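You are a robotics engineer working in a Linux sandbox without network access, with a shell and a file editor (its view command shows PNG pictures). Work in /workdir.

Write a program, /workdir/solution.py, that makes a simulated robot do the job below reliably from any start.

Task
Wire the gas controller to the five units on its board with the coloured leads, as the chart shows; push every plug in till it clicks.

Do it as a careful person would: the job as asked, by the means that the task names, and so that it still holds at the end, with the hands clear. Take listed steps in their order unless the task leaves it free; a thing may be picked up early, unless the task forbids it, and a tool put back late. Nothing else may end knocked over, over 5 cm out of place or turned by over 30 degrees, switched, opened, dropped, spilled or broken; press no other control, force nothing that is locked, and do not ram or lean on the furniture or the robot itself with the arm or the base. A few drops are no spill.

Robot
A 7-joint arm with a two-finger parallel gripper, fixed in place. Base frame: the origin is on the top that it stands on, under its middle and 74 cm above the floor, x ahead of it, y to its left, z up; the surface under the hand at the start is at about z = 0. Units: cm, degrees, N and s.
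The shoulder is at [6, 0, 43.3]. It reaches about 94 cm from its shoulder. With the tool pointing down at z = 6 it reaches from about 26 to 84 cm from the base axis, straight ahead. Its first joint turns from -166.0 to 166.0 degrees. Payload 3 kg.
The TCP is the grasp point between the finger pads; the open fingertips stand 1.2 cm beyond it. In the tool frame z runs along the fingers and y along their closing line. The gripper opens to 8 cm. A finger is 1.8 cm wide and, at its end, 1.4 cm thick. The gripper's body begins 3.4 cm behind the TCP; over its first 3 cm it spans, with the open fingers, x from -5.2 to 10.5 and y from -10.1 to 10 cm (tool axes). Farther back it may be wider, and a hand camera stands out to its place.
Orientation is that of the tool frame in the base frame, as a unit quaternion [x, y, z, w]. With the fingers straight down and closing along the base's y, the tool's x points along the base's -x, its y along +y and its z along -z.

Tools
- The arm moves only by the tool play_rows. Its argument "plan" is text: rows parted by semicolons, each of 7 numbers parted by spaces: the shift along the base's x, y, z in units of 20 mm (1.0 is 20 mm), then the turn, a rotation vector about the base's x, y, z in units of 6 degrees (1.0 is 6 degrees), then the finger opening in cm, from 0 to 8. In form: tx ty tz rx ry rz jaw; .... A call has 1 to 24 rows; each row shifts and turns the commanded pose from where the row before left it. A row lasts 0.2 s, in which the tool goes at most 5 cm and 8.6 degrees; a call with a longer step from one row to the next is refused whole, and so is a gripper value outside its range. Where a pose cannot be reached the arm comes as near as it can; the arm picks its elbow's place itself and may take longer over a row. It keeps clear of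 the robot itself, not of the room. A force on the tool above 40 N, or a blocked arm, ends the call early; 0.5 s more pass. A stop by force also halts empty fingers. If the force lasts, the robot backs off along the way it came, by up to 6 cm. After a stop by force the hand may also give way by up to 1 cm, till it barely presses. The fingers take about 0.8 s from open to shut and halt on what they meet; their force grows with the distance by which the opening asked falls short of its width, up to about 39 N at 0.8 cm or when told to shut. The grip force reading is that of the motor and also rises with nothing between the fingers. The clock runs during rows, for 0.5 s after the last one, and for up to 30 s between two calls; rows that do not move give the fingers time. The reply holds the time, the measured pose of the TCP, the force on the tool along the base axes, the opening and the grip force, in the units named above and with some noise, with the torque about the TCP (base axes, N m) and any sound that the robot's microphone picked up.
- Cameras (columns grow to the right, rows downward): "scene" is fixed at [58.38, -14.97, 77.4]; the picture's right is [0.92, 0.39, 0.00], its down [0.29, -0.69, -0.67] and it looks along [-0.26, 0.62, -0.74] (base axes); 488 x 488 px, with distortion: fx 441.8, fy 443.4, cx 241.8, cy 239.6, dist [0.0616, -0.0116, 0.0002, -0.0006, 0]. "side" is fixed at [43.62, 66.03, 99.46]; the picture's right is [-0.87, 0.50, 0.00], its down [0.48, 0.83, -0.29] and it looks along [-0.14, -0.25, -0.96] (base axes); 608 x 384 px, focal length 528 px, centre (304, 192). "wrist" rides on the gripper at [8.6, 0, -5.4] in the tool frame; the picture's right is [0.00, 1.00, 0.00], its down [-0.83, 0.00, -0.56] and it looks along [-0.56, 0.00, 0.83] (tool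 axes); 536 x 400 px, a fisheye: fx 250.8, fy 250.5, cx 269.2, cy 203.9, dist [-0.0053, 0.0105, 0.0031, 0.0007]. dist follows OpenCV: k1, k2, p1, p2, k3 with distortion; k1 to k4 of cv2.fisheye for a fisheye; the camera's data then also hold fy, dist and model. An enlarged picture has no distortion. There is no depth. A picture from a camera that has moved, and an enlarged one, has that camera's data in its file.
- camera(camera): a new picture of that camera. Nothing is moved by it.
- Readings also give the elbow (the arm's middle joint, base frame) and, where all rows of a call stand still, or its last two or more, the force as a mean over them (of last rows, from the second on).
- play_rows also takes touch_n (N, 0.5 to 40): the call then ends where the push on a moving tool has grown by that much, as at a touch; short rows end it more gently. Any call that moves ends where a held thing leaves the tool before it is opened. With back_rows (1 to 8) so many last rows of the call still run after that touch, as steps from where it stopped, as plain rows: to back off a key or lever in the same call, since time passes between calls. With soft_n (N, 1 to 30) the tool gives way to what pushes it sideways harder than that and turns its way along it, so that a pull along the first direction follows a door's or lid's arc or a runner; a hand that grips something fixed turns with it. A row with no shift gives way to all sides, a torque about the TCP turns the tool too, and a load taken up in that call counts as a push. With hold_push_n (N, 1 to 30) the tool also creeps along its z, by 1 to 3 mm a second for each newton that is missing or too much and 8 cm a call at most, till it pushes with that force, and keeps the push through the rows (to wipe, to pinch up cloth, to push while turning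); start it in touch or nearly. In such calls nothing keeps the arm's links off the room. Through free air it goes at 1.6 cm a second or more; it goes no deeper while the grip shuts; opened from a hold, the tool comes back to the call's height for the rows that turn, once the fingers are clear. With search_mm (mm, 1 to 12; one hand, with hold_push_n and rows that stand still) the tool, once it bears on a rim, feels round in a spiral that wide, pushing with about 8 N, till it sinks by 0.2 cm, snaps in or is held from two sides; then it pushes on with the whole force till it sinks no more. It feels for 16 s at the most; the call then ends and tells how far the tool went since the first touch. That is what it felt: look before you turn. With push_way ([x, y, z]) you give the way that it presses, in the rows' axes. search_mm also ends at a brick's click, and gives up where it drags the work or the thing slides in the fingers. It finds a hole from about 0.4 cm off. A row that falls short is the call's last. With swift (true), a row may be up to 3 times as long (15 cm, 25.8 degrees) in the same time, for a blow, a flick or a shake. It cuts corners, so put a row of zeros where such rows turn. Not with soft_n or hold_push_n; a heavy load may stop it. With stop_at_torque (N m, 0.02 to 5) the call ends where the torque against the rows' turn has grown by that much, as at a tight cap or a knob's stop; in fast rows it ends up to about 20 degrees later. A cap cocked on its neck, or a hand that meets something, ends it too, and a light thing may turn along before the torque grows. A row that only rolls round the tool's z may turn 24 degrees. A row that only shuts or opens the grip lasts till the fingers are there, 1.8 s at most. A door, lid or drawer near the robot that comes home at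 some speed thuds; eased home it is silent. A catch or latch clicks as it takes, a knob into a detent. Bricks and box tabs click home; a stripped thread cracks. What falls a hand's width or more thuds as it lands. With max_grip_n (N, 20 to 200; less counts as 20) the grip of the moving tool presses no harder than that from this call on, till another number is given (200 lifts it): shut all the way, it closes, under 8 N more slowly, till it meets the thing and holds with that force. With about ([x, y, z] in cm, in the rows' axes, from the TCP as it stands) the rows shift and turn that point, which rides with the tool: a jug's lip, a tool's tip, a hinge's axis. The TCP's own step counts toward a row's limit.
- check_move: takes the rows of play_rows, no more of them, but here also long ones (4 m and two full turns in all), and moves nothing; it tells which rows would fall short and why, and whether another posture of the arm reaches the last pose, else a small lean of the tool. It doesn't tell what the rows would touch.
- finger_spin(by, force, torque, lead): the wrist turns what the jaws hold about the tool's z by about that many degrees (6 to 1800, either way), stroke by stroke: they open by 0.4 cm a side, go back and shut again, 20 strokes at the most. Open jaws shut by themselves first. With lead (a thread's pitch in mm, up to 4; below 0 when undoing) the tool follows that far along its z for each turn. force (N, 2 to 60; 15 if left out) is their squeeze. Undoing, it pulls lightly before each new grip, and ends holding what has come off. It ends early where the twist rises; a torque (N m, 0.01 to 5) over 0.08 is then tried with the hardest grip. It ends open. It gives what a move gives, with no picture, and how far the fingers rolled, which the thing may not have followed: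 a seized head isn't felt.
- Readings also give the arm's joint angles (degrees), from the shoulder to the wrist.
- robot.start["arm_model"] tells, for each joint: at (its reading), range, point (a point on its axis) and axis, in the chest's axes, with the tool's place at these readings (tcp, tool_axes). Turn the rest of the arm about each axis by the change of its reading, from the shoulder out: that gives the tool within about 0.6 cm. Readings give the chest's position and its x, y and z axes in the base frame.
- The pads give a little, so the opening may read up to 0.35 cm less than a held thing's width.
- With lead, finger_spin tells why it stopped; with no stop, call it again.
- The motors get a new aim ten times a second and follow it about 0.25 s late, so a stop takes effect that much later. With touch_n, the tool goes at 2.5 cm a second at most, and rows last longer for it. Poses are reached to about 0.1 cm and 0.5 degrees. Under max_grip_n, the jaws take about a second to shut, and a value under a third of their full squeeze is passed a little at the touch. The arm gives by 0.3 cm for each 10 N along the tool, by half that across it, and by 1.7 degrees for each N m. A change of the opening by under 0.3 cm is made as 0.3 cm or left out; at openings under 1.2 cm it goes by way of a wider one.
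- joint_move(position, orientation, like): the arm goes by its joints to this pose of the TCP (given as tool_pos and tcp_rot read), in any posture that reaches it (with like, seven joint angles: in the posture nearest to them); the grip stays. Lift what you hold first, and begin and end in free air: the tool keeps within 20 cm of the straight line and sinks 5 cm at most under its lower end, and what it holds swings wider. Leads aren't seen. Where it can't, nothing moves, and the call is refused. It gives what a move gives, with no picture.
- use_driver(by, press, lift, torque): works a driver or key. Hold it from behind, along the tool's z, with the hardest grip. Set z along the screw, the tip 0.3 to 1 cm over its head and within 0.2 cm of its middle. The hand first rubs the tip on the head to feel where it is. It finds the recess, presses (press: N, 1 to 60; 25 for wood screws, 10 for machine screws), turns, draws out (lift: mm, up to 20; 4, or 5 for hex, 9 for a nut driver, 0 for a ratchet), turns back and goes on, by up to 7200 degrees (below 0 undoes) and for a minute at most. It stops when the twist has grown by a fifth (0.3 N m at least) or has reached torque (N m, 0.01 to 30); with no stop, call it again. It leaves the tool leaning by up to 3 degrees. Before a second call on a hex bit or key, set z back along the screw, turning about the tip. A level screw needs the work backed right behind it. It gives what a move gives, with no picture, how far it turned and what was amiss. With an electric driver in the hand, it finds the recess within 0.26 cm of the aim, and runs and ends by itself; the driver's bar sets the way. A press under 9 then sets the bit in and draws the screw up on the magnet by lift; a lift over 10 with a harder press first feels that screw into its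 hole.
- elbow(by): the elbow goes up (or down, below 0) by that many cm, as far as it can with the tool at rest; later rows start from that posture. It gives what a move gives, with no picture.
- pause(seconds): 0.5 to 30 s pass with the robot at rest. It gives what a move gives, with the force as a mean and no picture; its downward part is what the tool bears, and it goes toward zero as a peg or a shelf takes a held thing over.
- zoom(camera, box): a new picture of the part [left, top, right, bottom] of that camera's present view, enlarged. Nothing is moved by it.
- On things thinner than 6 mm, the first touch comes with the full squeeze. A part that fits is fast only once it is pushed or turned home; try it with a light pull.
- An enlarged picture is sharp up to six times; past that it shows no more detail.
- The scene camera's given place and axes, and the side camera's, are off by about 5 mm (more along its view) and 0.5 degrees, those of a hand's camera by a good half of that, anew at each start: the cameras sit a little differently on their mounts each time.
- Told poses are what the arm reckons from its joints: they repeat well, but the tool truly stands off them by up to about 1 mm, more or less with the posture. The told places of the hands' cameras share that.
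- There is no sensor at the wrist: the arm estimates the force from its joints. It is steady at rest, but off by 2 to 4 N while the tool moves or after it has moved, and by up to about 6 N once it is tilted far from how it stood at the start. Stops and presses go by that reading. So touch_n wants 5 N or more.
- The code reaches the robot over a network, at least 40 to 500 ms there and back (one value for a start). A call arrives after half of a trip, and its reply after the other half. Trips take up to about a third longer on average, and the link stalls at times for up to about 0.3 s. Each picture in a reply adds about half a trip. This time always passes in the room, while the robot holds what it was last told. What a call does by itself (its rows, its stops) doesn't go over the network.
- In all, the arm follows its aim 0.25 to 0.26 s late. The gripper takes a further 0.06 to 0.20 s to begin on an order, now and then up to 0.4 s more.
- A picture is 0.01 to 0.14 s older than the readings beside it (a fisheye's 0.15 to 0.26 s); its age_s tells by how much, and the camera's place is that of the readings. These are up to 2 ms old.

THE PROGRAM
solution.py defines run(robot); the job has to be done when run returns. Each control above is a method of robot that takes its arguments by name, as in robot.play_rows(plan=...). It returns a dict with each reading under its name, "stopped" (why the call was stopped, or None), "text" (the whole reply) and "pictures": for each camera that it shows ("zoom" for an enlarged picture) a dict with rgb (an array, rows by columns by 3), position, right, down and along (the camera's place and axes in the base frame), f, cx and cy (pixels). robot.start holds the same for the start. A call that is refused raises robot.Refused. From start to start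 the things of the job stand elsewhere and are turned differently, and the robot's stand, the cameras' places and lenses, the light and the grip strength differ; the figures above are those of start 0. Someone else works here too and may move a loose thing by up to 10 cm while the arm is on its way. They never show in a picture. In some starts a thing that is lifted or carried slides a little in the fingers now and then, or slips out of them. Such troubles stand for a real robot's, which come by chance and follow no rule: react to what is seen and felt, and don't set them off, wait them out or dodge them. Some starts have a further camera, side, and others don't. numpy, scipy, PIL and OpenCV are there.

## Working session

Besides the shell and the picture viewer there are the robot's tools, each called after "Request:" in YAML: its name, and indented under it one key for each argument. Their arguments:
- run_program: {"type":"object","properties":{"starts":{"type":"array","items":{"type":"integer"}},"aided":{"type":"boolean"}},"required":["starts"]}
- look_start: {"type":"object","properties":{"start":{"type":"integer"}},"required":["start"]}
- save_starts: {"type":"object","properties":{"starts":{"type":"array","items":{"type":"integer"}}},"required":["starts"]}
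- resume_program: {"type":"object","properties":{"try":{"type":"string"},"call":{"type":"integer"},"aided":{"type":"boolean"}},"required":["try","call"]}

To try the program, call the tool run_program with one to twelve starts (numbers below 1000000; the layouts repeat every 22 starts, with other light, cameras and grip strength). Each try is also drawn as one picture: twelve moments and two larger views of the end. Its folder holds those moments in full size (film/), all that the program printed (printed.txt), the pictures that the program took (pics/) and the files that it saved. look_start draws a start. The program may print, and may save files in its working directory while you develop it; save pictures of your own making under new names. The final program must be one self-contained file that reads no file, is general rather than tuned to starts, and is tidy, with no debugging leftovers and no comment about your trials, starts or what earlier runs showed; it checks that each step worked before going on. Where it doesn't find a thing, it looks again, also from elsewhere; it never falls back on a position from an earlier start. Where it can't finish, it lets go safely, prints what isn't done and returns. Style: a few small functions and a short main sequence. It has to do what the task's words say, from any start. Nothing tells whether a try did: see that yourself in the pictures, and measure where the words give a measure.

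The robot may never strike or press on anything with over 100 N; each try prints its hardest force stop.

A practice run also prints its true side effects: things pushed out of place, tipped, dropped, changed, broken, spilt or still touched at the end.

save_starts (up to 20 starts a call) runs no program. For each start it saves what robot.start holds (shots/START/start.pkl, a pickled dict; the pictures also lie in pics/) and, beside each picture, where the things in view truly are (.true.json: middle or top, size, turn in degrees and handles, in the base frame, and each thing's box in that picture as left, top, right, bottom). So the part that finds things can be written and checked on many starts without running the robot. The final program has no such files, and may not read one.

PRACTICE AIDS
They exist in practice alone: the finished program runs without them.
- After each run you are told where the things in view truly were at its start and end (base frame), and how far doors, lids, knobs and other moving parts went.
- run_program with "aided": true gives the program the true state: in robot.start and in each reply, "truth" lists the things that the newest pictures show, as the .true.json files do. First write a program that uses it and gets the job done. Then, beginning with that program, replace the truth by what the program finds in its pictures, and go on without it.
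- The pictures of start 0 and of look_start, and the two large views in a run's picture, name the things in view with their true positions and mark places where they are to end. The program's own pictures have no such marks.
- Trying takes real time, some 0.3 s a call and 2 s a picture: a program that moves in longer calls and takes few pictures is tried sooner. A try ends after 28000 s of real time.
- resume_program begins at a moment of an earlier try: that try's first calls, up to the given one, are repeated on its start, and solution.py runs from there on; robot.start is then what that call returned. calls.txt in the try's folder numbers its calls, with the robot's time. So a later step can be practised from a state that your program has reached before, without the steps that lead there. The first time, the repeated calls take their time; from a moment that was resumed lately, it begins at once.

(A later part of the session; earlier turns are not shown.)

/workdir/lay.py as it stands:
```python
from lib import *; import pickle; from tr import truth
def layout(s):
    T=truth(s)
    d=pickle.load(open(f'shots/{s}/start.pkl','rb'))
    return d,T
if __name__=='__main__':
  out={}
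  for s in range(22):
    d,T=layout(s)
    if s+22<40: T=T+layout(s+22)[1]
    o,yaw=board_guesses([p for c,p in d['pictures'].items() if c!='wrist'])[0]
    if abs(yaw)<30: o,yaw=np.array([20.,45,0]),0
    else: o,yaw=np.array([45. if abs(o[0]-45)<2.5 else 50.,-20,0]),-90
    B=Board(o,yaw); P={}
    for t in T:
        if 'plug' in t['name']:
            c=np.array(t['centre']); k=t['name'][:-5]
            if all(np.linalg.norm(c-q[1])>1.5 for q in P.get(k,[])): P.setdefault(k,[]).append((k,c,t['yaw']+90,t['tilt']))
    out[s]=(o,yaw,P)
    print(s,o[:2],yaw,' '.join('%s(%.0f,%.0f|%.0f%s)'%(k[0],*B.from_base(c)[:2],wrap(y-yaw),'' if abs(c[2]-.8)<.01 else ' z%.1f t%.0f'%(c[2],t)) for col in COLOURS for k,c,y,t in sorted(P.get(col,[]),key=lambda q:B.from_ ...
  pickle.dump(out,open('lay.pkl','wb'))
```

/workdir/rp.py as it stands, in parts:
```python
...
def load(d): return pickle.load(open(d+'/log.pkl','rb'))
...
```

```bash
cd /workdir && cat src/45_chart.py src/50_room.py src/55_look.py
```

```text
# ---------------------------------------------------------------- the chart

def unit_label(pics, board, y):
    """The name printed over a unit's socket, upright and cut to size."""
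    pic = min(pics, key=lambda pic: abs(board.from_base(pic['position'])[1] - y))
    face = grid([0], y + np.arange(-70, 70) * 0.03, np.arange(5.3, 4.3, -0.03))[0].transpose(1, 0, 2)
    grey = sample(pic, board.to_base(face)).mean(2)
    columns = np.flatnonzero((grey > (np.percentile(grey, 25) + np.percentile(grey, 97)) / 2).mean(0) > 0.2)
    return grey[:, max(columns[0] - 5, 0):columns[-1] + 6]


def read_chart(pic, labels, board):
    """For each lead colour, the places along the board of its two sockets. None if the chart isn't readable."""
    flat = grid([0], np.arange(-32, 38, 0.1), np.arange(18, -18, -0.1))[0].transpose(1, 0, 2)
    sheet = board.to_base(flat @ turn('y', -25).T + [-25, 0, 13])
    ink, words = np.indices(sheet.shape[:2], np.float32).sum(0) % 2 * 4 - sample(pic, sheet).mean(2), []
    for label, y in zip(labels, board.units):
        matches = []
        for size, stretch in itertools.product(np.geomspace(0.4, 1.1, 16), (0.85, 1, 1.15)):
            word = cv2.resize(label, None, fx=size * stretch, fy=size, interpolation=cv2.INTER_AREA)
            _, score, _, corner = cv2.minMaxLoc(cv2.matchTemplate(ink, word, cv2.TM_CCOEFF_NORMED))
            matches.append((score, corner[1] + word.shape[0] // 2, corner[0] + word.shape[1] // 2, y))
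        words.append(max(matches))
    scores, rows, columns, units = np.array(sorted(words, key=lambda w: w[1])).T
    pitch = np.diff(rows).mean()
    read_chart.dbg = scores, rows, columns
    if scores.min() < 0.55 or np.ptp(np.diff(rows)) > 0.4 * pitch or np.ptp(columns) > 1.5 * pitch:
        return None
    share = np.full((5, 5), 0.05)
    for k, colour in enumerate(COLOURS):
        if colour != 'white':
            bars = sample(pic, sheet, pic[colour])
            share[:, k] = [cv2.getRectSubPix(bars, (int(pitch), int(0.8 * pitch)), (c - 2.5 * pitch, r + 0.1 * pitch)).mean()
                           for r, c in zip(rows, columns)]
    order = linear_sum_assignment(-share)[1]
    if any(share[row].argmax() != k for row, k in enumerate(order)):
        return None
    read_chart.dbg += share.max(1),
    return {COLOURS[k]: sorted([port, unit]) for k, port, unit in zip(order, board.ports, units)}


# ---------------------------------------------------------------- room for the hand

def fixed_blocks(board):
    """What the hand must keep off, as rows of (x, y, yaw, half length, half width, top)."""
    blocks = [(-5, 2, 5, 32, BOARD_TOP), (-4, 0, 4, 8.6, UNIT_TOP), (-6, 0, 2.2, 8.6, 6.9)]
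    for y, top in zip(board.units, FITTING_TOPS):
        blocks += [(-2.2, y, 2.2, 2.8, UNIT_TOP), (-2.5, y, *((1.0, 1.6) if top > 6.2 else (2.0, 2.0)), top)]
    stand = (0, 4.8, 0, 14.3, 17.2, 10.2)
    return [(*board.to_base([x, y, 0])[:2], board.yaw, *rest) for x, y, *rest in blocks] + [stand]


def plug_block(plug):
    return (*(plug.place + 0.2 * plug.axes[:, 0])[:2], heading(plug.axes[:, 0]), 2.2, 0.9, plug.place[2] + 0.85)


def clearance(grasp, blocks):
    """The least distance of the hand's underside from the table and the blocks, in cm; below 0 where it is in them."""
    finger = grid([-0.9, 0, 0.9], [0, 0.5, 1], np.linspace(1.2, -3.4, 8))
    finger[..., 1] = grasp.jaw / 2 + finger[..., 1] * (1.15 + 0.3 * (1.2 - finger[..., 2]))
    palm = grid(np.linspace(-2.5, 2.5, 6), np.linspace(-10.2, 10.2, 28), [-3.2])
    camera = grid(np.linspace(-5.3, 10.6, 20), np.linspace(-3, 3, 7), [-3.2])
    points = np.concatenate([part.reshape(-1, 3) for part in (finger, finger * [1, -1, 1], palm, camera)])
    x, y, z = (grasp.position + points @ tool_rotation(grasp.angles).T).T[:, :, None]
    bx, by, yaw, length, width, top = np.array(blocks).T
    along = ((x - bx) + 1j * (y - by)) * np.exp(-1j * np.radians(yaw))
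    return min(z.min(), np.max([abs(along.real) - length, abs(along.imag) - width, z - top], 0).min())


def grasp_at(point, angles, jaw):
    """The grasp that has the middle of the finger pads at a point."""
    return Grasp(point - PAD_MIDDLE * tool_rotation(angles)[:, 2], np.array(angles, float), jaw)


def grasps_along(point, direction, rolls, twists, lifts, jaw):
    """Ways to take a thing that lies along a direction, with the camera behind it or ahead: (awkwardness, grasp)."""
    pitch = np.degrees(np.arcsin(direction[2]))
    for side, leans in ((-1, (8, 0, 15, 21, -12)), (1, (-12, -22, 0, -32, 10))):
        for lean, roll, twist, lift in itertools.product(leans, rolls, twists, lifts):
            angles = (heading(side * direction) + twist, roll, lean - side * pitch)
            cost = abs(lean - leans[0]) / 8 + abs(roll) / 5 + abs(twist) / 6 + lift / 0.15
            yield cost, grasp_at(point + lift * UP, angles, jaw(twist))


def held_pose(plug, grasp):
    """The plug's pose in the tool frame, once the pads have squared it up."""
    rotation = tool_rotation(grasp.angles)
    nose = rotation.T @ plug.axes[:, 0] * [1, 0, 1]
    nose /= np.linalg.norm(nose)
    left = np.array([0, -np.sign(nose[0]), 0])
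    return rotation.T @ (plug.place - grasp.position) * [1, 0, 1], np.array([nose, left, np.cross(nose, left)]).T


def plug_at_home(board, colour, y):
    return Plug(colour, board.to_base([HOME_DEPTH, y, SOCKET_Z]), turn('z', board.yaw + 180))


def tool_for(plug, held):
    """The grasp that puts a plug, held at that pose in the tool frame, at its pose."""
    rotation = plug.axes @ held[1].T
    return Grasp(plug.place - rotation @ held[0], tool_angles(rotation), 1.8)


# ---------------------------------------------------------------- looking

class Bench:
    """What is known of the work: the board, the wiring asked for and the plugs."""

    def __init__(self, hand, board, table, wiring):
        self.hand, self.board, self.table, self.wiring = hand, board, table, wiring
        self.filled, self.loose, self.room, self.side_error = {}, [], None, 0.0
        self.spots = board.to_base(grid(np.arange(-2, 35, 0.25), np.arange(-48, 46, 0.25), [0.8])[:, :, 0])

    def empty_sockets(self, colour):
        return [y for y in self.wiring[colour] if y not in self.filled]

    def blocks(self):
        return fixed_blocks(self.board) + [plug_block(plug) for plug in [*self.filled.values(), *self.loose]]

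    def look(self, at=None, reach=None):
        return paint(self.hand.look(at, reach), self.table)

    def hover(self, x, y, z):
        """Take the hand over a board place, as near as it reaches; near the stand it leans in, to spare the wrist."""
        hand = self.hand
        inward = hand.shoulder - self.board.to_base([x, y, 0])
        reach = np.linalg.norm(inward)
        position = hand.shoulder - inward * np.clip(reach, 30, 73) / reach + z * UP
        ahead, left, _ = inward @ self.board.axes / reach * np.clip(50 - 0.85 * (reach + z), 0, 16)
        hand.go(position, (self.board.yaw, left, -ahead))


def find_board(hand, fixed_pics):
    """The board, measured with the hand camera, and the labels of its units. None if it isn't found."""
    for origin, yaw in board_guesses(fixed_pics):
        board, pics = Board(origin, yaw), []
        hand.rise(36)
        hand.go(board.to_base([12, 0, 36]), (yaw, 0, 0))
        for x, y, z, swing, lean in SOCKET_VIEWS:
            hand.go(board.to_base([x, y + x * np.tan(np.radians(swing)), z]), (yaw + swing, 0, lean))
            pics.append(hand.look(board.socket(y), 11.5))
            if len(pics) == 1 and len(socket_pixels(pics[0], board)) < 3:
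                break
        board = fit_board(hand, pics, board)
        board = board and fit_board(hand, pics, board)
        if board:
            square_on = [hand.corrected(pic) for pic, view in zip(pics, SOCKET_VIEWS) if view[3:] == (0, 10)]
            return board, [unit_label(square_on, board, y) for y in board.units]
    return None


def study_bench(hand):
    """Find the board and read the chart, from new places where a look fails. None if that can't be done."""
    pics = hand.robot.start['pictures']
    for y in (4, 12, -4):
        found = find_board(hand, [pic for name, pic in pics.items() if name != 'wrist'])
        if found:
            board, labels = found
            hand.go(board.to_base([22, y, 18]), (board.yaw, 0, 0))
            table = table_colour([hand.look()])
            hand.go(board.to_base([14, y, 26]), (board.yaw, 0, 48))
            wiring = read_chart(paint(hand.look(board.to_base([-24, y, 13]), 27), table), labels, board)
            if wiring:
                return Bench(hand, board, table, wiring)
        hand.go(hand.position + [0, 0, 45 - hand.position[2]])
        pics = {name: hand.robot.camera(camera=name)['pictures'][name] for name in pics if name != 'wrist'}
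    return None


def is_filled(bench, plug, eye):
    """Whether what was taken for a loose plug is one that sits in its socket."""
    ray = (plug.place - eye) / np.linalg.norm(plug.place - eye)
    return any(np.linalg.norm(np.cross(home.place - eye, ray)) < 1.5
               for home in bench.filled.values() if home.colour == plug.colour)


def survey(bench, shift=0):
    """Look over the table for the loose plugs and for the room between the leads."""
    hand, board, found = bench.hand, bench.board, []
    along = board.from_base(bench.spots[0])[:, 1]
    stops = np.array([-22, 0, 22]) + shift
    clutter = np.zeros(bench.spots.shape[:2])
    hand.jaw = 8
    hand.rise()
    hand.untwist(board.to_base([22, -6, 32]), (board.yaw, 0, 0))
    for y in sorted(stops, key=lambda y: abs(y - board.from_base(hand.position)[1] * 9)):
        bench.hover(20, y, 17)
        pic = bench.look()
        farther = abs(along - y) - abs(along - stops[:, None]).min(0)
        clutter[:, farther == 0] = sample(pic, bench.spots[:, farther == 0] - 0.5 * UP, pic['lead'])
        for colour in filter(bench.empty_sockets, COLOURS):
            found += [f for f in spot_plugs(pic, colour, bench.spots[:, farther < 10])
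                      if f[0] > 0.25 and not is_filled(bench, f[1], pic['position'])]
    bench.room, bench.loose = ndimage.distance_transform_edt(clutter < 0.5) * 0.25, []
    for _, plug in sorted(found, key=lambda f: -f[0]):
        same = [other for other in bench.loose if other.colour == plug.colour]
        if len(same) < len(bench.empty_sockets(plug.colour)) and all(np.linalg.norm(other.place - plug.place) > 3 for other in same):
            bench.loose.append(plug)


def is_covered(pic, plug):
    """Whether another lead is seen in front of the plug's top."""
    top = plug.place + grid(np.arange(-1.2, 0.9, 0.1), np.arange(-0.7, 0.8, 0.1), [0.8])[:, :, 0] @ plug.axes.T
    is_covered.dbg = np.mean(sample(pic, top, pic['lead'] - pic[plug.colour]) > 0.5)
    return np.mean(sample(pic, top, pic['lead'] - pic[plug.colour]) > 0.5) > 0.05


def look_closely(bench, plug):
    """The plug as two near views show it (None if it isn't there), and whether another lead lies over it."""
    (x, y, _), pics = bench.board.from_base(plug.place), []
    for side in (-4.5, 4.5):
        bench.hover(max(x - 3, 10), np.clip(y, -26, 24) + side, TRAVEL_Z)
        pics.append(bench.look(plug.place, 5.5))
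    area = [*plug.place[:2], 0.8] + grid(*[np.arange(-4, 4, 0.2)] * 2, [0])[:, :, 0]
    guesses = [found for pic in pics for _, found in spot_plugs(pic, plug.colour, area)[:1]]
    fits = [fit_plug(pics, plug.colour, guess[1:], ANYWHERE) for guess in guesses]
    pose, match = max(fits, key=lambda fit: fit[1], default=(None, 0))
    look_closely.dbg = pics, match
    if match < 0.4:
        return None, False
    plug = Plug(plug.colour, *pose)
    return plug, all(is_covered(pic, plug) for pic in pics)


def look_in_socket(bench, home):
    """The plug that should sit in a socket, as it is seen there. None if it is seen from neither side."""
    y = bench.board.from_base(home.place)[1]
    for side in (3, -5):
        bench.hover(6, np.clip(y, -24, 24) + side, TRAVEL_Z + 1)
        pose, match = fit_plug([bench.look(home.place, 4)], home.colour, home[1:], IN_SOCKET)
        note('socket', home.colour, 'm%.2f' % match, (pose[0] - home.place) @ bench.board.axes)
        if match > 0.3:
            return Plug(home.colour, *pose)
    return None


def trace_cord(pic, plug):
    """Points along the plug's cord, 1 cm apart from its boot on, each with the cord's direction there."""
    point, way, found = plug.place - 1.9 * plug.axes[:, 0], heading(-plug.axes[:, 0]), []
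    for step in range(36):
        ways = way + np.arange(-32, 33, 4)
        rays = np.stack([np.cos(np.radians(ways)), np.sin(np.radians(ways)), 0 * ways], 1)
        level = np.array([*point[:2], max(0.25, plug.place[2] - 0.1 * step)])
        seen = sample(pic, level + rays[:, None] * np.arange(0.8, 2.6, 0.1)[:, None], pic[plug.colour]).mean(1)
        best = ndimage.gaussian_filter1d(seen, 1.0).argmax()
        if seen[best] < 0.25:
            break
        found.append((level, rays[best]))
        point, way = level + rays[best], ways[best]
    return found


def in_hand(hand, colour, held):
    """The plug that is held at that pose in the tool frame."""
    position, rotation = hand.pose()
    return Plug(colour, position + rotation @ held[0], rotation @ held[1])


def measure_hold(bench, colour, held):
    """The pose of the held plug in the tool frame. None if the fingers don't hold it properly."""
    hand, guess = bench.hand, in_hand(bench.hand, colour, held)
    if not -0.1 < hand.gap() - FLAT_GAP < 0.2:
        return None
    pose, match = fit_plug([bench.look(guess.place, 2.8)], colour, guess[1:], IN_FINGERS)
    note('hold', colour, 'm%.2f' % match, (pose[0] - guess.place) @ guess.axes, err=Plug(colour, *pose))
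    if match < 0.5:
        return None
    return held_pose(Plug(colour, *pose), Grasp(hand.pose()[0], tool_angles(hand.pose()[1]), 0))
```

```bash
cd /workdir && cat src/60_act.py src/70_main.py; cat dev.py; cat mk.sh
```

```text
# ---------------------------------------------------------------- handling

def first_possible(hand, options, blocks):
    """Of the options (awkwardness, grasp, later grasps...), the best that the hand has room and reach for, or None."""
    def awkwardness(option):
        wrists = np.array([hand.wrist_angle(grasp.position, grasp.angles[0]) for grasp in option[1:]])
        return option[0] + np.maximum(abs(wrists) - 145, 0).sum() / 8 + max(np.ptp(wrists) - 220, 0) / 8

    roomy = (option[1:] for option in sorted(options, key=awkwardness) if clearance(option[1], blocks) > 0.05)
    for grasps in itertools.islice(roomy, 40):
        if hand.can_reach(*[([*g.position[:2], z], g.angles) for g in grasps for z in (TRAVEL_Z, g.position[2], TRAVEL_Z)]):
            return grasps
    return None


def plug_grasps(plug):
    point = plug.place - 0.3 * plug.axes[:, 0] + 0.47 * UP
    return grasps_along(point, plug.axes[:, 0], (0, 7, -7, 12, -12, 17, -17), (0, 15, -15), (0, 0.2), lambda twist: 2.7 + abs(twist) / 40)


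def grasps_to_insert(bench, plug, y):
    """Grasps on the plug, each with its awkwardness and with the same grasp at the socket."""
    home, blocks = plug_at_home(bench.board, plug.colour, y), fixed_blocks(bench.board)
    options = ((cost, grasp, tool_for(home, held_pose(plug, grasp))) for cost, grasp in plug_grasps(plug))
    return [option for option in options if clearance(option[2], blocks) > 0.1]


def cord_grasps(pic, plug, cord):
    """Grasps on the plug's cord where the fingers meet no other lead, each with its awkwardness."""
    for (length, (point, way)), twist in itertools.product(enumerate(cord), (0, 25, -25, 50, -50)):
        jaw = 1.8 + 1.7 * np.tan(np.radians(abs(twist)))
        patch = grid(np.arange(-1.1, 1.2, 0.2), np.linspace(-1, 1, 41) * (jaw / 2 + 1.6), [0])[:, :, 0]
        points = point + patch @ turn('z', heading(way) + twist).T
        others = sample(pic, points, pic['lead']) - sample(pic, points, pic[plug.colour]) * (abs(patch[..., 1]) < jaw / 2)
        if np.mean(others > 0.6) < 0.01:
            for cost, grasp in grasps_along(np.array([*point[:2], 0.83]), -way, (0,), (twist,), (0,), lambda _: jaw):
                yield cost + length / 2 + 3 * (length < 2), grasp


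def rolling_grasps(plug, blocks, way):
    """Pairs of grasps on the end faces of a plug on its side; from the first to the second it tips onto a broad face."""
    for side, leans in itertools.product((1, -1), ((22, -44), (-44, 22))):
        angles = [np.array([heading(plug.axes[:, 0]) + 90 * side, 0, lean]) for lean in leans]
        grasps = [grasp_at([*plug.place[:2], z] - 1.45 * tool_rotation(a)[:, 2], a, 4.0) for a, z in zip(angles, (0.9, 1.1))]
        if clearance(grasps[1], blocks) > 0.05:
            yield 2 * (leans[0] < 0) + 4 * (side * leans[0] * way < 0), *grasps


def pick(hand, grasp):
    """Go down to the grasp and shut the fingers; gives their gap, 0 if the way was barred."""
    hand.jaw = grasp.jaw
    if not (hand.go([*grasp.position[:2], TRAVEL_Z], grasp.angles) and hand.settle(grasp.position + 2.5 * UP, grasp.angles)):
        return 0
    if not hand.go(grasp.position, step=0.3, touch_n=8):
        if hand.position[2] > grasp.position[2] + 0.45:
            return 0
        hand.go(hand.position + 0.1 * UP)
    return hand.grip(0)


def let_go(hand, jaw=3.0):
    """Open the fingers a little and draw them straight up."""
    hand.grip(jaw)
    hand.go(hand.position + 2.5 * UP, step=0.6)
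    hand.rise()


def free_spot(bench, plug, hold, slack=0.0, least=0.0):
    """An open place for the plug, at least so far off, and where the hand must go to bring it there.

    hold: where the hand has the lead now; slack: the length of cord that will straighten out behind the hand.
    """
    spots, board = bench.spots, bench.board
    move = spots - plug.place
    distance = np.linalg.norm(move, axis=-1) + 1e-6
    hands = hold + move * (1 + slack / distance[..., None])
    faults = [least - distance, (move @ plug.axes[:, 0]) / 3]
    for places, farthest in ((spots, 20), (hands, 24)):
        (x, y, _), reach = np.moveaxis(board.from_base(places), -1, 0), np.linalg.norm(places - bench.hand.shoulder, axis=-1)
        faults += [13 - x, x - farthest, -28 - y, y - 22, 36 - reach, reach - 68]
    faults += [np.linalg.norm(spots - home.place, axis=-1) - 0.7 * LEAD_LENGTH
               for home in bench.filled.values() if home.colour == plug.colour]
    score = np.minimum(bench.room, 3.5) - 0.1 * distance - np.maximum(faults, 0).sum(0)
    best = np.unravel_index(score.argmax(), score.shape)
    return spots[best], hands[best]


def carry(hand, position, angles):
    """Take the held plug over a place at travelling height. False if its cord catches or it slips out."""
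    return hand.rise(step=1, touch_n=SNAG_N) and hand.go([*position[:2], TRAVEL_Z], angles, step=1.5, touch_n=SNAG_N)


def set_down(bench, plug, grasp):
    """Lay the held plug on an open place near where it lay, turned as it was; gives its pose there."""
    hand, (spot, target) = bench.hand, free_spot(bench, plug, grasp.position)
    if not carry(hand, target, grasp.angles * [1, 0, 1]):
        spot, target = plug.place, grasp.position
        carry(hand, target, grasp.angles)
    hand.go([*hand.position[:2], target[2] + 2], step=1, touch_n=SNAG_N)
    hand.go([*hand.position[:2], target[2] + 0.2], step=0.3, touch_n=8)
    let_go(hand)
    return plug._replace(place=spot)


def turn_over(bench, plug, way):
    """Take a plug that lies on its side by its ends and tip it, one way or the other, onto a broad face."""
    hand, blocks, (plug, _) = bench.hand, bench.blocks(), look_closely(bench, plug)
    found = plug and first_possible(hand, rolling_grasps(plug, blocks, way), blocks)
    note('turn over', found and [g.angles for g in found], err=plug)
    if found:
        start, end = found
        gap = pick(hand, start)
        note('  ends', gap, hand.force(), hand.pose()[0] - start.position)
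        if gap > 2 and hand.go(hand.position + UP, step=0.5) and hand.go(end.position + UP, end.angles, turn_step=5):
            note('  rolled', hand.gap())
            hand.go(end.position, step=0.3, touch_n=8)
        let_go(hand, start.jaw + 0.4)


def tow(bench, plug):
    """Draw a plug that can't be taken where it lies onto an open place, by its cord."""
    hand, (x, y, _) = bench.hand, bench.board.from_base(plug.place - 8 * plug.axes[:, 0])
    bench.hover(np.clip(x - 2, 9, 18), np.clip(y, -26, 24), 15)
    pic = bench.look()
    cord = trace_cord(pic, plug)
    found = first_possible(hand, cord_grasps(pic, plug, cord), bench.blocks() + [plug_block(plug)])
    if not found:
        note('tow: no hold', len(cord))
        return
    grasp = found[0]
    length = np.argmin([np.linalg.norm((point - grasp.position)[:2]) for point, _ in cord])
    stiff = (grasp.position - plug.place) * min(1, 6 / (length + 2))
    spot, target = free_spot(bench, plug, plug.place + stiff, slack=max(length - 4, 0), least=6)
    gap = pick(hand, grasp)
    note('tow', length, grasp.angles - [bench.board.yaw, 0, 0], 'gap', gap, 'to', bench.board.from_base(spot), bench.board.from_base(target))
    if gap > 0.15 and hand.go(hand.position + 3.5 * UP, step=1.5):
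        hand.go([*target[:2], hand.position[2]], step=1, touch_n=8)
        hand.go(hand.position - 2 * UP, step=0.5, touch_n=8)
    let_go(hand, 2.0)


def rock(hand, nose, axis, swing):
    """Rock the held plug to and fro about its nose."""
    rows = [hand.row(twist=share * swing * axis) for share in (0.5, 0.5, 0, -1, -1, 0, 0.5, 0.5, 0, 0)]
    hand.play(rows, about=nose.tolist())


def push_home(bench, end, held):
    """Feel the held plug into its socket, then press and rock it until it clicks. True if it is home."""
    hand, (out, along, _) = bench.hand, bench.board.axes.T
    snaps, rest = hand.snaps, hand.force()
    nose = tool_rotation(end.angles) @ (held[0] + 2 * held[1][:, 0])
    hand.play(hand.still(10), hold_push_n=30, push_way=(-out).tolist(), search_mm=4)
    hand.accept_pose()
    note(' push', (hand.pose()[0] - end.position) @ bench.board.axes, hand.snaps - snaps, np.round(hand.now['joint angles']))
    for force, axis, swing in ((16, along, 1.5), (22, along, 3), (24, UP, 2), (28, along, 4)):
        if (hand.pose()[0] - end.position) @ out > 0.9:
            break
        for _ in range(3):
            missing = force - (hand.force() - rest) @ out
            if missing > 3:
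                hand.go(hand.position - out * min(missing / 24, 0.7), step=0.3)
        rock(hand, nose, axis, swing)
        note(' rock', (hand.pose()[0] - end.position) @ bench.board.axes, hand.force() - rest, hand.snaps - snaps)
        if hand.snaps > snaps:
            break
    hand.go(hand.pose()[0])
    return hand.snaps > snaps


def insert(bench, colour, y, held):
    """Carry the held plug to a socket and push it home. True if it clicked in."""
    hand, home = bench.hand, plug_at_home(bench.board, colour, y)
    out, along, _ = bench.board.axes.T
    end = tool_for(home, held)
    for nudge in (0, 0.2, -0.2):
        held = carry(hand, end.position + 5 * out, end.angles) and measure_hold(bench, colour, held)
        if not held or not -0.6 < (held[0] @ held[1])[0] < 1.2:
            return False
        end = tool_for(home, held)
        start = end.position + 2.7 * out + bench.side_error * along + nudge * UP
        if (hand.go(start + 3 * UP, end.angles, step=1, touch_n=SNAG_N) and hand.go(start, step=0.5, touch_n=SNAG_N)
                and hand.settle(start, end.angles)):
            hand.go(start - 1.2 * out, step=0.3, touch_n=8)
            if hand.gap() > SIDE_GAP and push_home(bench, end, held):
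                bench.side_error += ((hand.pose()[0] - end.position) @ along - bench.side_error) / min(len(bench.filled) + 1, 3)
                return True
            hand.go(start, step=0.5)
        else:
            note(' blocked', hand.force())
    return False


def take(bench, plug, y):
    """Grasp a plug, and nothing with it, so that it can go into a socket, and lift it; gives the grasp or None."""
    hand = bench.hand
    found = first_possible(hand, grasps_to_insert(bench, plug, y), bench.blocks())
    if not found:
        return None
    gap = pick(hand, found[0])
    grasp = Grasp(hand.pose()[0], found[0].angles, gap)
    taken = in_hand(hand, plug.colour, held_pose(plug, grasp))
    bad = not 1.3 < gap < 2.0 or is_covered(bench.look(taken.place, 2.8), taken)
    note('grasp', grasp.angles - [bench.board.yaw, 0, 0], 'gap', gap, hand.force(), 'cover %.2f' % is_covered.dbg, 'BAD' * int(bad))
    if bad:
        let_go(hand, found[0].jaw)
        return None
    hand.go(hand.position + 2.5 * UP, step=1)
    hand.go([*(hand.position - 1.5 * plug.axes[:, 0])[:2], TRAVEL_Z], step=1, touch_n=SNAG_N)
    return grasp


def connect(bench, plug, y, attempt):
    """Put a loose plug into a socket, or else leave it better placed for the next attempt."""
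    hand, (plug, covered) = bench.hand, look_closely(bench, plug)
    if plug is None:
        note('not there', look_closely.dbg[1])
        return
    note('close', plug.colour, 'm%.2f' % look_closely.dbg[1], 'covered' * int(covered), err=plug)
    grasp = None if covered and attempt % 3 < 2 else take(bench, plug, y)
    if grasp is None:
        tow(bench, plug)
    elif abs(hand.gap() - SIDE_GAP) < 0.1:
        turn_over(bench, set_down(bench, plug, grasp), (-1) ** attempt)
    elif insert(bench, plug.colour, y, held_pose(plug, grasp)):
        bench.filled[y] = plug_at_home(bench.board, plug.colour, y)
        let_go(hand, 2.1)
    elif hand.gap() > 0.2:
        set_down(bench, plug, grasp)


def check_sockets(bench):
    """Look at the plugs that were put in: press home any that stands out, and forget any that is gone."""
    hand = bench.hand
    hand.jaw, hand.pops = 8, 0
    for y, home in sorted(bench.filled.items()):
        plug = look_in_socket(bench, home)
        if plug is None:
            del bench.filled[y]
        elif np.linalg.norm(plug.place - home.place) > 0.35:
            found = first_possible(hand, plug_grasps(plug), fixed_blocks(bench.board))
            if found and pick(hand, found[0]._replace(jaw=2.2)) > SIDE_GAP:
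                held = held_pose(plug, found[0])
                push_home(bench, tool_for(home, held), held)
            let_go(hand, 2.1)


# ---------------------------------------------------------------- the job

def socket_for(bench, plug):
    """Of a lead's two plugs, the one farther along the board goes to the socket farther along."""
    sockets, y = bench.empty_sockets(plug.colour), bench.board.from_base(plug.place)[1]
    others = [bench.board.from_base(p.place)[1] for p in bench.loose if p.colour == plug.colour and p is not plug]
    return sockets[-1] if y > np.mean(others or sockets) else sockets[0]


def next_plug(bench, attempts):
    """Finish a lead before the next, go from the board outward, and put off what has given trouble."""
    def order(plug):
        y = socket_for(bench, plug)
        out = min(bench.board.from_base(p.place)[0] for p in bench.loose if p.colour == plug.colour)
        begun = len(bench.empty_sockets(plug.colour)) == 1
        return (0 if begun else out + 5) + np.linalg.norm(plug.place - bench.board.socket(y)) / 20 + 2 * attempts[y] ** 2

    plug = min(bench.loose, key=order)
    y = socket_for(bench, plug)
    bench.loose = [other for other in bench.loose if other is not plug]
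    return plug, y


def wire_up(bench):
    """Connect plug after plug, with a fresh look before each, until all are seen to be home."""
    attempts = Counter()
    for turn_number in range(32):
        survey(bench, shift=(0, 3, -3)[turn_number % 3])
        note('loose', *['%s(%.0f,%.0f)' % (p.colour[0], *bench.board.from_base(p.place)[:2]) for p in bench.loose],
             '' if len(bench.loose) + len(bench.filled) == 10 else 'MISSING')
        if bench.loose:
            plug, y = next_plug(bench, attempts)
            note('== %s to %.0f' % (plug.colour, y), attempts[y])
            connect(bench, plug, y, attempts[y])
            attempts[y] += 1
        if len(bench.filled) == 10 or bench.hand.pops:
            check_sockets(bench)
        if len(bench.filled) == 10:
            return


def clear_away(hand):
    """Put down what may still be held, and take the hand well up."""
    if hand.jaw == 0 and hand.gap() > 0.2:
        hand.go([*hand.position[:2], 2.0], step=0.5, touch_n=8)
        let_go(hand)
    hand.rise(26)


def run(robot):
    hand, bench = Hand(robot), None
    try:
        bench = study_bench(hand)
        if bench:
            note('board', bench.board.origin, round(bench.board.yaw, 2), hand.mount_error)
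            wire_up(bench)
    except robot.Refused as refusal:
        print('The robot refused a move:', refusal)
    clear_away(hand)
    missing = [colour for colour in COLOURS if bench is None or bench.empty_sockets(colour)]
    print('Not done: these leads are not fully connected: ' + ', '.join(missing) if missing else 'All five leads are connected.')


# ---- development recorder
import pickle, traceback
np.set_printoptions(precision=2,suppress=True,linewidth=200)
REC=[]
def note(*a,err=None):
    r=REC[0]; s=' '.join(str(x) for x in a)
    if err is not None:
        T=[t for t in r.log[-1][2].get('truth',[]) if t['name']==err.colour+' plug']
        if T:
            t=min(T,key=lambda t:np.linalg.norm(t['centre']-err.place))
            s+=' err %s yaw %.1f pitch %.1f/%s z%s'%(((err.place+.33*err.axes[:,0]-t['centre'])@turn('z',heading(err.axes[:,0]))).round(2),wrap(heading(err.axes[:,0])-t['yaw']-90),np.degrees(np.arcsin(err.axes[2,0])),t['tilt'],t['centre'][2])
    r.notes.append('%d %s'%(len(r.log)-1,s))
class Rec:
    def __init__(s, robot):
        s.r=robot; s.start=robot.start; s.Refused=robot.Refused; s.log=[('start',{},s.slim(robot.start))]; s.notes=[]
    def slim(s,rep):
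        rep=dict(rep); rep['pictures']={c:{**p,'rgb':cv2.imencode('.png',np.ascontiguousarray(p['rgb']))[1]} for c,p in rep.get('pictures',{}).items()}; return rep
    def __getattr__(s,name):
        def call(**k):
            rep=getattr(s.r,name)(**k); s.log.append((name,k,s.slim(rep)))
            if rep.get('stopped') and 'it sank and' not in rep['stopped'] or 'out of reach' in rep['text'] and name!='check_move': note('   !',(rep.get('stopped') or '').replace('the force on the tool changed by as much as was asked','TOUCH').split(';')[0][11:90] or [l for l in rep['text'].split('\n') if 'reach' in l][0][50:150],rep['ft_force'],np.round(rep['tool_pos'],1))
            if 'heard' in rep['text'] and 'heard: snap\n' not in rep['text']+'\n': note('   ',[l for l in rep['text'].split('\n') if 'heard' in l])
            return rep
        return call
_run=run
def run(robot):
    rec=Rec(robot); REC[:]=[rec]
    try: _run(rec)
    except Exception: print(traceback.format_exc()[-700:])
    finally: pickle.dump(rec.log,open('log.pkl','wb')); open('notes.txt','w').write('\n'.join(rec.notes)+'\n')
cd /workdir; (cat src/*; echo; echo 'def note(*a,**k): print(*a)') > lib.py; cat src/* $1 dev.py > solution.py; python -m py_compile solution.py
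```

View /workdir/start0/pics/000_scene.png

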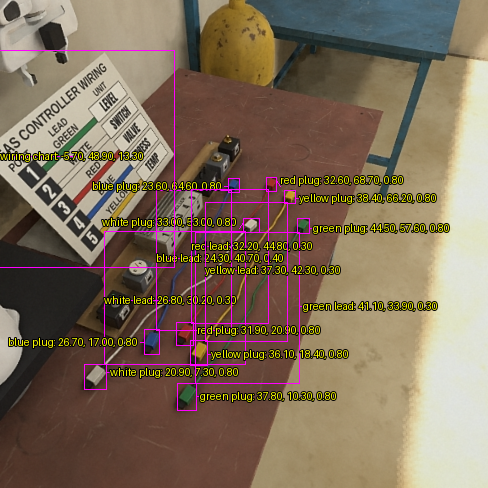

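```bash
cd /workdir && python lay.py 2>&1 | head -60; cat t_40.py | sed -n 50,85p; cat tab.py; cat nt.sh; cat shw.py; cat xr.py
```

```text
0 [20. 45.] 0 g(18,-35|-98) g(24,13|82) w(1,-38|-97) w(13,8|75) r(12,-24|-91) r(13,24|89) b(7,-28|-83) b(4,20|90) y(16,-27|-93) y(18,21|87)
1 [20. 45.] 0 g(24,-17|-70) g(14,30|103) w(16,-29|-89) w(12,19|102) r(10,-24|-91) r(10,24|90) b(6,-25|-90) b(6,23|90) y(17,-18|-113) y(25,28|92)
2 [20. 45.] 0 g(23,-25|-91) g(24,22|89) w(12,-36|-90) w(12,11|90) r(4,-18|-94) r(4,30|90) b(1,-34|-96) b(6,13|94) y(17,-29|-94) y(20,19|86)
3 [20. 45.] 0 g(23,-38|-87) g(20,10|93) w(14,-29|-89) w(14,19|91) r(10,-18|-91) r(11,30|89) b(4,-24|-91) b(5,24|89) y(17,-22|-94) y(20,26|86)
4 [ 50. -20.] -90 g(24,-31|-89) g(24,16|91) w(3,-17|-81) w(6,30|84) r(4,-23|-99) r(7,24|76) b(-1,-37|-103) b(8,10|70) y(9,-26|-100) y(17,21|81)
5 [20. 45.] 0 g(25,-33|-88) g(23,15|92) w(14,-29|-91) w(15,18|89) r(11,-22|-93) r(13,26|87) b(3,-26|-93) b(6,22|87) y(18,-24|-91) y(19,24|89)
6 [20. 45.] 0 g(26,-20|-78) g(24,28|87) w(7,-32|-62) w(3,13|115 z0.9 t87) r(1,-24|-95) r(10,23|83) b(23,-8|-27) b(5,30|87) y(21,-28|-85) y(19,20|93)
7 [ 50. -20.] -90 g(19,-30|-93) g(23,18|85) w(15,-15|-89) w(14,33|91) r(9,-22|-90) r(9,26|90) b(4,-20|-91) b(4,28|89) y(24,-20|-104) y(16,25|92)
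8 [20. 45.] 0 g(5,-25|-134) g(20,18|81) w(15,-35|-87) w(10,13|98) r(10,-15|-91) r(15,32|83) b(3,-23|-94) b(3,24|90) y(20,-17|-93) y(22,30|90)
9 [20. 45.] 0 g(20,-15|-83) g(14,32|97) w(17,-29|-87) w(10,18|105) r(4,-26|-88) r(6,22|81) b(6,-15|-89) b(8,32|90) y(8,-22|-96) y(13,25|84)
10 [20. 45.] 0 g(16,-34|-97) g(22,14|83) w(7,-33|-92) w(3,14|101) r(9,-21|-93) r(12,27|87) b(3,-23|-87) b(5,24|105) y(19,-26|-97) y(25,22|83)
11 [20. 45.] 0 g(22,-19|-94) g(25,28|80) w(14,-32|-88) w(12,16|90) r(8,-15|-97) r(14,32|80) b(4,-21|-89) b(4,27|91) y(20,-25|-93) y(28,22|68)
12 [20. 45.] 0 g(12,-38|-100) g(19,9|84) w(10,-30|-89) w(15,17|88) r(13,-24|-74) r(16,22|58) b(5,-22|-91) b(5,26|89) y(18,-11|-84) y(7,35|100)
13 [20. 45.] 0 g(21,-29|-98) g(27,19|82) w(14,-36|-93) w(15,11|106) r(10,-15|-88) r(9,33|92) b(5,-24|-91) b(6,24|89) y(11,-27|-80 z0.9 t83) y(19,19|78)
14 [20. 45.] 0 g(27,-24|-86) g(24,24|94) w(10,-34|-95) w(14,14|85) r(8,-25|-94) r(12,23|86) b(5,-25|-90) b(5,23|90) y(20,-28|-88) y(18,19|92)
15 [20. 45.] 0 g(11,-36|-104) g(22,10|76) w(11,-29|-93) w(13,19|88) r(9,-14|-97) r(15,33|84) b(4,-24|-91) b(5,24|89) y(8,-21|-114) y(17,25|82)
16 [20. 45.] 0 g(25,-28|-93) g(27,20|87) w(8,-34|-98) w(15,13|82) r(14,-25|-107) r(9,20|83) b(5,-28|-89) b(4,20|91) y(20,-28|-87) y(17,20|93)
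17 [20. 45.] 0 g(27,-31|-87) g(24,17|93) w(19,-35|-81) w(4,8|131 z1.0 t88) r(12,-27|-87) r(11,21|94) b(3,-29|-93) b(5,18|87) y(22,-30|-84) y(17,18|96)
18 [20. 45.] 0 g(23,-24|-94) g(27,24|86) w(14,-28|-92) w(16,20|88) r(9,-20|-88) r(7,28|92) b(2,-14|-176 z0.9 t90) b(5,34|127 z0.9 t90) y(4,-34|-87) y(6,14|83 z1.1 t90)
19 [20. 45.] 0 g(22,-14|-83) g(14,33|98) w(-0,-37|-103) w(12,9|76) r(12,-23|-89) r(11,25|90) b(6,-29|-77) b(8,17|81) y(19,-23|-89) y(19,24|96)
20 [ 45. -20.] -90 g(20,-14|-94) g(18,33|94) w(10,-29|-94) w(13,19|87) r(3,-17|-110) r(6,30|88) b(5,-23|-90) b(8,20|123 z0.9 t86) y(24,-32|-82) y(17,15|98)
21 [20. 45.] 0 g(23,-24|-97) g(29,23|83) w(14,-39|-78) w(2,7|104) r(10,-16|-92) r(10,32|90) b(5,-32|-88) b(3,16|94) y(7,-30|-114) y(12,17|89)
    free = ~np.any([hidden(eye, points, (c, np.add(half, 0.06))) for c, half in others], 0)
    return points[free], normals[free]


def find_edges(pic, colour, pose, reach):
    """For each outline point: it, its outward direction, the nearest edge in the picture and that edge's strength."""
    steps, found = np.linspace(-reach, reach, 41), []
    boot = np.array([[x, r * np.cos(t), r * np.sin(t)] for x, r in BOOT_CONE for t in np.arange(12) * np.pi / 6])
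    for name, *part in ((colour, box_corners(BODY, 0.12), 0.12, [NOSE, BOOT, CORD]),
                        ('black', box_corners(NOSE, 0.05), 0.05, [BODY]), ('black', boot, 0, [BODY, CORD])):
        points, normals = outline(pic, pose, *part)
        if len(points):
            normals = normals @ pose[1].T
            rays = (pose[0] + points @ pose[1].T)[:, None] + steps[:, None] * normals[:, None]
            drop = -ndimage.gaussian_filter1d(sample(pic, rays, pic[name]), 1 + 0.6 / reach, order=1, mode='nearest')
            sharp = np.linalg.norm(ndimage.gaussian_filter1d(np.log(sample(pic, rays) + 12), 1, 1, order=1, mode='nearest'), axis=2)
            inside = np.maximum.accumulate(sample(pic, rays, pic[name]), 1)
            best = ((drop + W[0] * np.minimum(sharp,W[1]) * inside * W[2]**0) * np.exp(-(steps / reach) ** 2)).argmax(1)
            strength = np.clip(np.maximum(drop, 0).sum(1) * 2, 0, 1) * (abs(steps[best]) < 0.9 * reach)
            found.append((points, normals, rays[np.arange(len(best)), best], strength))
    return found


def fit_plug(pics, colour, pose, slack):
    """The plug's pose from its outline, and the share of the outline that fits.

    slack: the likely shifts along and turns about the plug's own axes (x is toward its nose).
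    """
    def moved(p):
        shift, twist = np.split(p * slack, 2)
        return pose[0] + pose[1] @ shift, pose[1] @ Rotation.from_rotvec(twist, degrees=True).as_matrix()

    def gaps(p):
        place, axes = moved(p)
        return ((place + points @ axes.T - edges) * normals).sum(1)

import sys,re
# one letter per event, per socket
for d in sys.argv[1:]:
    seq={};cur=None;order=[]
    for l in open(d+'/notes.txt'):
        w=l.split()
        if w[1]=='==':
            cur=w[2][0]+w[4]; seq.setdefault(cur,[]).append('%s:'%w[0]); continue
        if cur is None: continue
        e=''
        if w[1]=='grasp':
            g=float(re.search(r'gap ([\d.]+)',l)[1]); e='0' if g<1.3 else 'S' if g<1.62 else 'F' if g<2 else 'D'
            if 'BAD' in l: e+='!'
        elif w[1]=='turn': e='n' if 'None' in l else 'u'
        elif w[1]=='ends' and float(w[2])<2: e='x'
        elif w[1]=='tow': e='T'
        elif w[1]=='tow:': e='t'
        elif w[1]=='close' and 'covered' in l: e='c'
        elif w[1]=='not': e='?'
        elif w[1]=='blocked': e='b'
        elif w[1]=='push': e='p'
        elif 'left the tool' in l: e='SLIP'
        elif 'LIMIT' in l or 'passed its limit' in l: e='L'
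        elif 'reach' in l or 'short by' in l: e='r'
        elif 'pop' in l: e='POP'
        seq[cur][-1]+=e
    print(d[5:],' | '.join(k+' '+' '.join(v) for k,v in seq.items() if len(v)>1 or not v[0].endswith(':Fp')))
# compact notes: only the unusual lines
python - "$@" <<'PY'
import sys,re
for d in sys.argv[1:]:
    L=open(d+'/notes.txt').read().split('\n'); out=[]; rocks=[]; last=''
    for l in L:
        w=l.split()
        if len(w)<2: continue
        k=w[1]; keep=True
        if k=='==': last=' '.join(w[2:]); keep=False; rocks.append(-1)
        elif k=='loose': keep='MISSING' in l
        elif k=='board': keep=False
        elif k in('close','hold'):
            m=float(re.search(r' m([\d.]+)',l)[1]); e=re.search(r'err \[(.*?)\]',l)
            keep=m<0.65 or 'covered' in l or (e and max(abs(float(x)) for x in e[1].split())>0.3)
        elif k=='grasp':
            g=float(re.search(r'gap ([\d.]+)',l)[1]); keep='BAD' in l or not 1.65<g<1.83 or float(re.search(r'cover ([\d.]+)',l)[1])>0.02
        elif k in('push','rock'): keep=False; rocks[-1]+=1
        elif k=='socket':
            m=float(re.search(r' m([\d.]+)',l)[1]); e=re.search(r'\[(.*?)\]',l); keep=m<0.5 or max(abs(float(x)) for x in e[1].split())>0.25
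        if keep:
            if last: out.append(' ['+last+']'); last=''
            out.append(re.sub(r'\s+',' ',l.replace(' yaw ',' y').replace(' pitch ',' p').replace('the force on the tool passed its limit at','LIMIT').replace('(the readings are from','') )[:130])
    print('###',d,'rocks',''.join(str(r) if r>=0 else '-' for r in rocks)); print('\n'.join(out))
PY
import sys,pickle,cv2,numpy as np,glob,functools
# args: run:call ... (call with suffix w: the last whole wrist picture before it, offset by /k)
@functools.lru_cache(2)
def L(r): return pickle.load(open(glob.glob('runs/'+r.replace('_','_start'))[0]+'/log.pkl','rb'))
ims=[];H=330
for a in sys.argv[1:]:
    if ':' in a: r,a=a.split(':')
    log=L(r); i=int(a)
    while not log[i][2]['pictures']: i-=1
    p=list(log[i][2]['pictures'].values())[0]; im=cv2.imdecode(p['rgb'],1)[...,::-1]
    im=(255*(im/255.)**.75).astype(np.uint8)
    im=cv2.resize(im,None,fx=H/im.shape[0],fy=H/im.shape[0],interpolation=cv2.INTER_AREA); cv2.putText(im,r+':'+str(i),(5,20),0,.55,(0,255,255),2); ims.append(im)
rows=[];cur=[]
for im in ims:
    if sum(x.shape[1] for x in cur)+im.shape[1]>1340: rows.append(cur);cur=[]
    cur.append(im)
rows.append(cur); W=max(sum(x.shape[1] for x in r) for r in rows)
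cv2.imwrite('v.png',np.vstack([np.hstack(r+[np.zeros((H,W-sum(x.shape[1] for x in r),3),np.uint8)]) for r in rows]))

def resumed(robot,origin,yaw,err):
    robot.start={**robot.start,'pictures':robot.camera(camera='wrist')['pictures'],'arm_model':{'point':[[6,0,0]],'range':[[-209,119]]*7}}
    hand=Hand(robot); hand.mount_error=np.array(err); board=Board(origin,yaw); board.units=[-25.5,-16.5,15,22.5,30]; board.ports=[-6.4,-3.2,0,3.2,6.4]
    hand.rise(); hand.go(board.to_base([22,4,18]),(yaw,0,0))
    return Bench(hand,board,table_colour([hand.look()]),{})
def tell(robot,tag,name,near,cam='wrist'):
    robot.camera(camera=cam); T=[t for t in robot.log[-1][2]['truth'] if t['name']==name+' plug']
    t=min(T,key=lambda t:np.linalg.norm(t['centre']-near)); note(tag,t['centre'],t['foot_top_z'],t['tilt'],t['yaw']); return np.array(t['centre'])
```

```bash
cd /workdir && sh nt.sh runs/025_start* | grep '###'; python - <<'E'
import pickle,glob,re,collections,numpy as np
C=collections.Counter()
for d in sorted(glob.glob('runs/025_start*')):
    log=pickle.load(open(d+'/log.pkl','rb'))
    notes={int(l.split()[0]):l for l in open(d+'/notes.txt') if ' push ' in l}
    for i,(n,k,r) in enumerate(log):
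        if k.get('search_mm'):
            s=r['stopped'] or ''
            key=re.sub(r'[-\d.]+','#',s)
            C[key]+=1
            e=re.search(r'\[(.*?)\]',notes.get(i,'[0 0 0]'))[1]
            if float(e.split()[0])>0.3 or 'it sank and' not in s: print(d[9:],i,e,'|',s[:260])
for k,v in C.most_common(): print(v,k)
E
```

```text
### runs/025_start0 rocks 1----1--12--1111-1---------141
### runs/025_start1 rocks 1-111--114--1211914---------------
### runs/025_start2 rocks 1----2--1------1111----12-1------
### runs/025_start4 rocks 44-12211------11----------------
### runs/025_start5 rocks -2-1111----1111-----------------
### runs/025_start6 rocks 1-1-1--1111211
### runs/025_start7 rocks 11121-1-1---11------------------
### runs/025_start8 rocks 1--1111122-11
start0 376  0.33 -0.1   0.07 | stopped in row 10: it sank and bears again, or is held from two sides; the commanded pose is now the measured one
start0 1000 0.68 0.01 0.17 | stopped in row 10: it sank and bears again, or is held from two sides; the commanded pose is now the measured one
start1 284  0.75 -0.23  0.14 | stopped in row 10: it sank and bears again, or is held from two sides; the commanded pose is now the measured one
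start1 303  0.75 -0.3   0.34 | stopped in row 10: it sank and bears again, or is held from two sides; the commanded pose is now the measured one
start1 626  0.42 -0.13  0.39 | stopped in row 10: it sank and bears again, or is held from two sides; the commanded pose is now the measured one
start2 658  0.55 -0.21  0.13 | stopped in row 10: it sank and bears again, or is held from two sides; the commanded pose is now the measured one
start2 678  0.52 -0.01  0.1  | stopped in row 10: it sank and bears again, or is held from two sides; the commanded pose is now the measured one
start4 181 1.19 0.28 0.47 | stopped in row 10: it sank and bears again, or is held from two sides; the commanded pose is now the measured one
start4 192 1.37 0.5  0.49 | stopped in row 10: it sank and bears again, or is held from two sides; the commanded pose is now the measured one
start4 203  1.28 -0.21 -0.17 | stopped in row 10: it sank and bears again, or is held from two sides; the commanded pose is now the measured one
start4 241  0.33 -0.04 -0.04 | stopped in row 10: it sank and bears again, or is held from two sides; the commanded pose is now the measured one
start6 48  0.35 -0.08 -0.06 | stopped in row 10: it sank and bears again, or is held from two sides; the commanded pose is now the measured one
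start6 109  0.32  0.03 -0.05 | stopped in row 10: it sank and bears again, or is held from two sides; the commanded pose is now the measured one
start6 405  1.03  0.17 -0.17 | stopped in row 10: it sank and bears again, or is held from two sides; the commanded pose is now the measured one
start7 156  1.07 -0.48  0.14 | stopped in row 10: it sank and bears again, or is held from two sides; the commanded pose is now the measured one
start8 282  0.32 -0.02 -0.3  | stopped in row 10: it sank and bears again, or is held from two sides; the commanded pose is now the measured one
92 stopped in row #: it sank and bears again, or is held from two sides; the commanded pose is now the measured one
```

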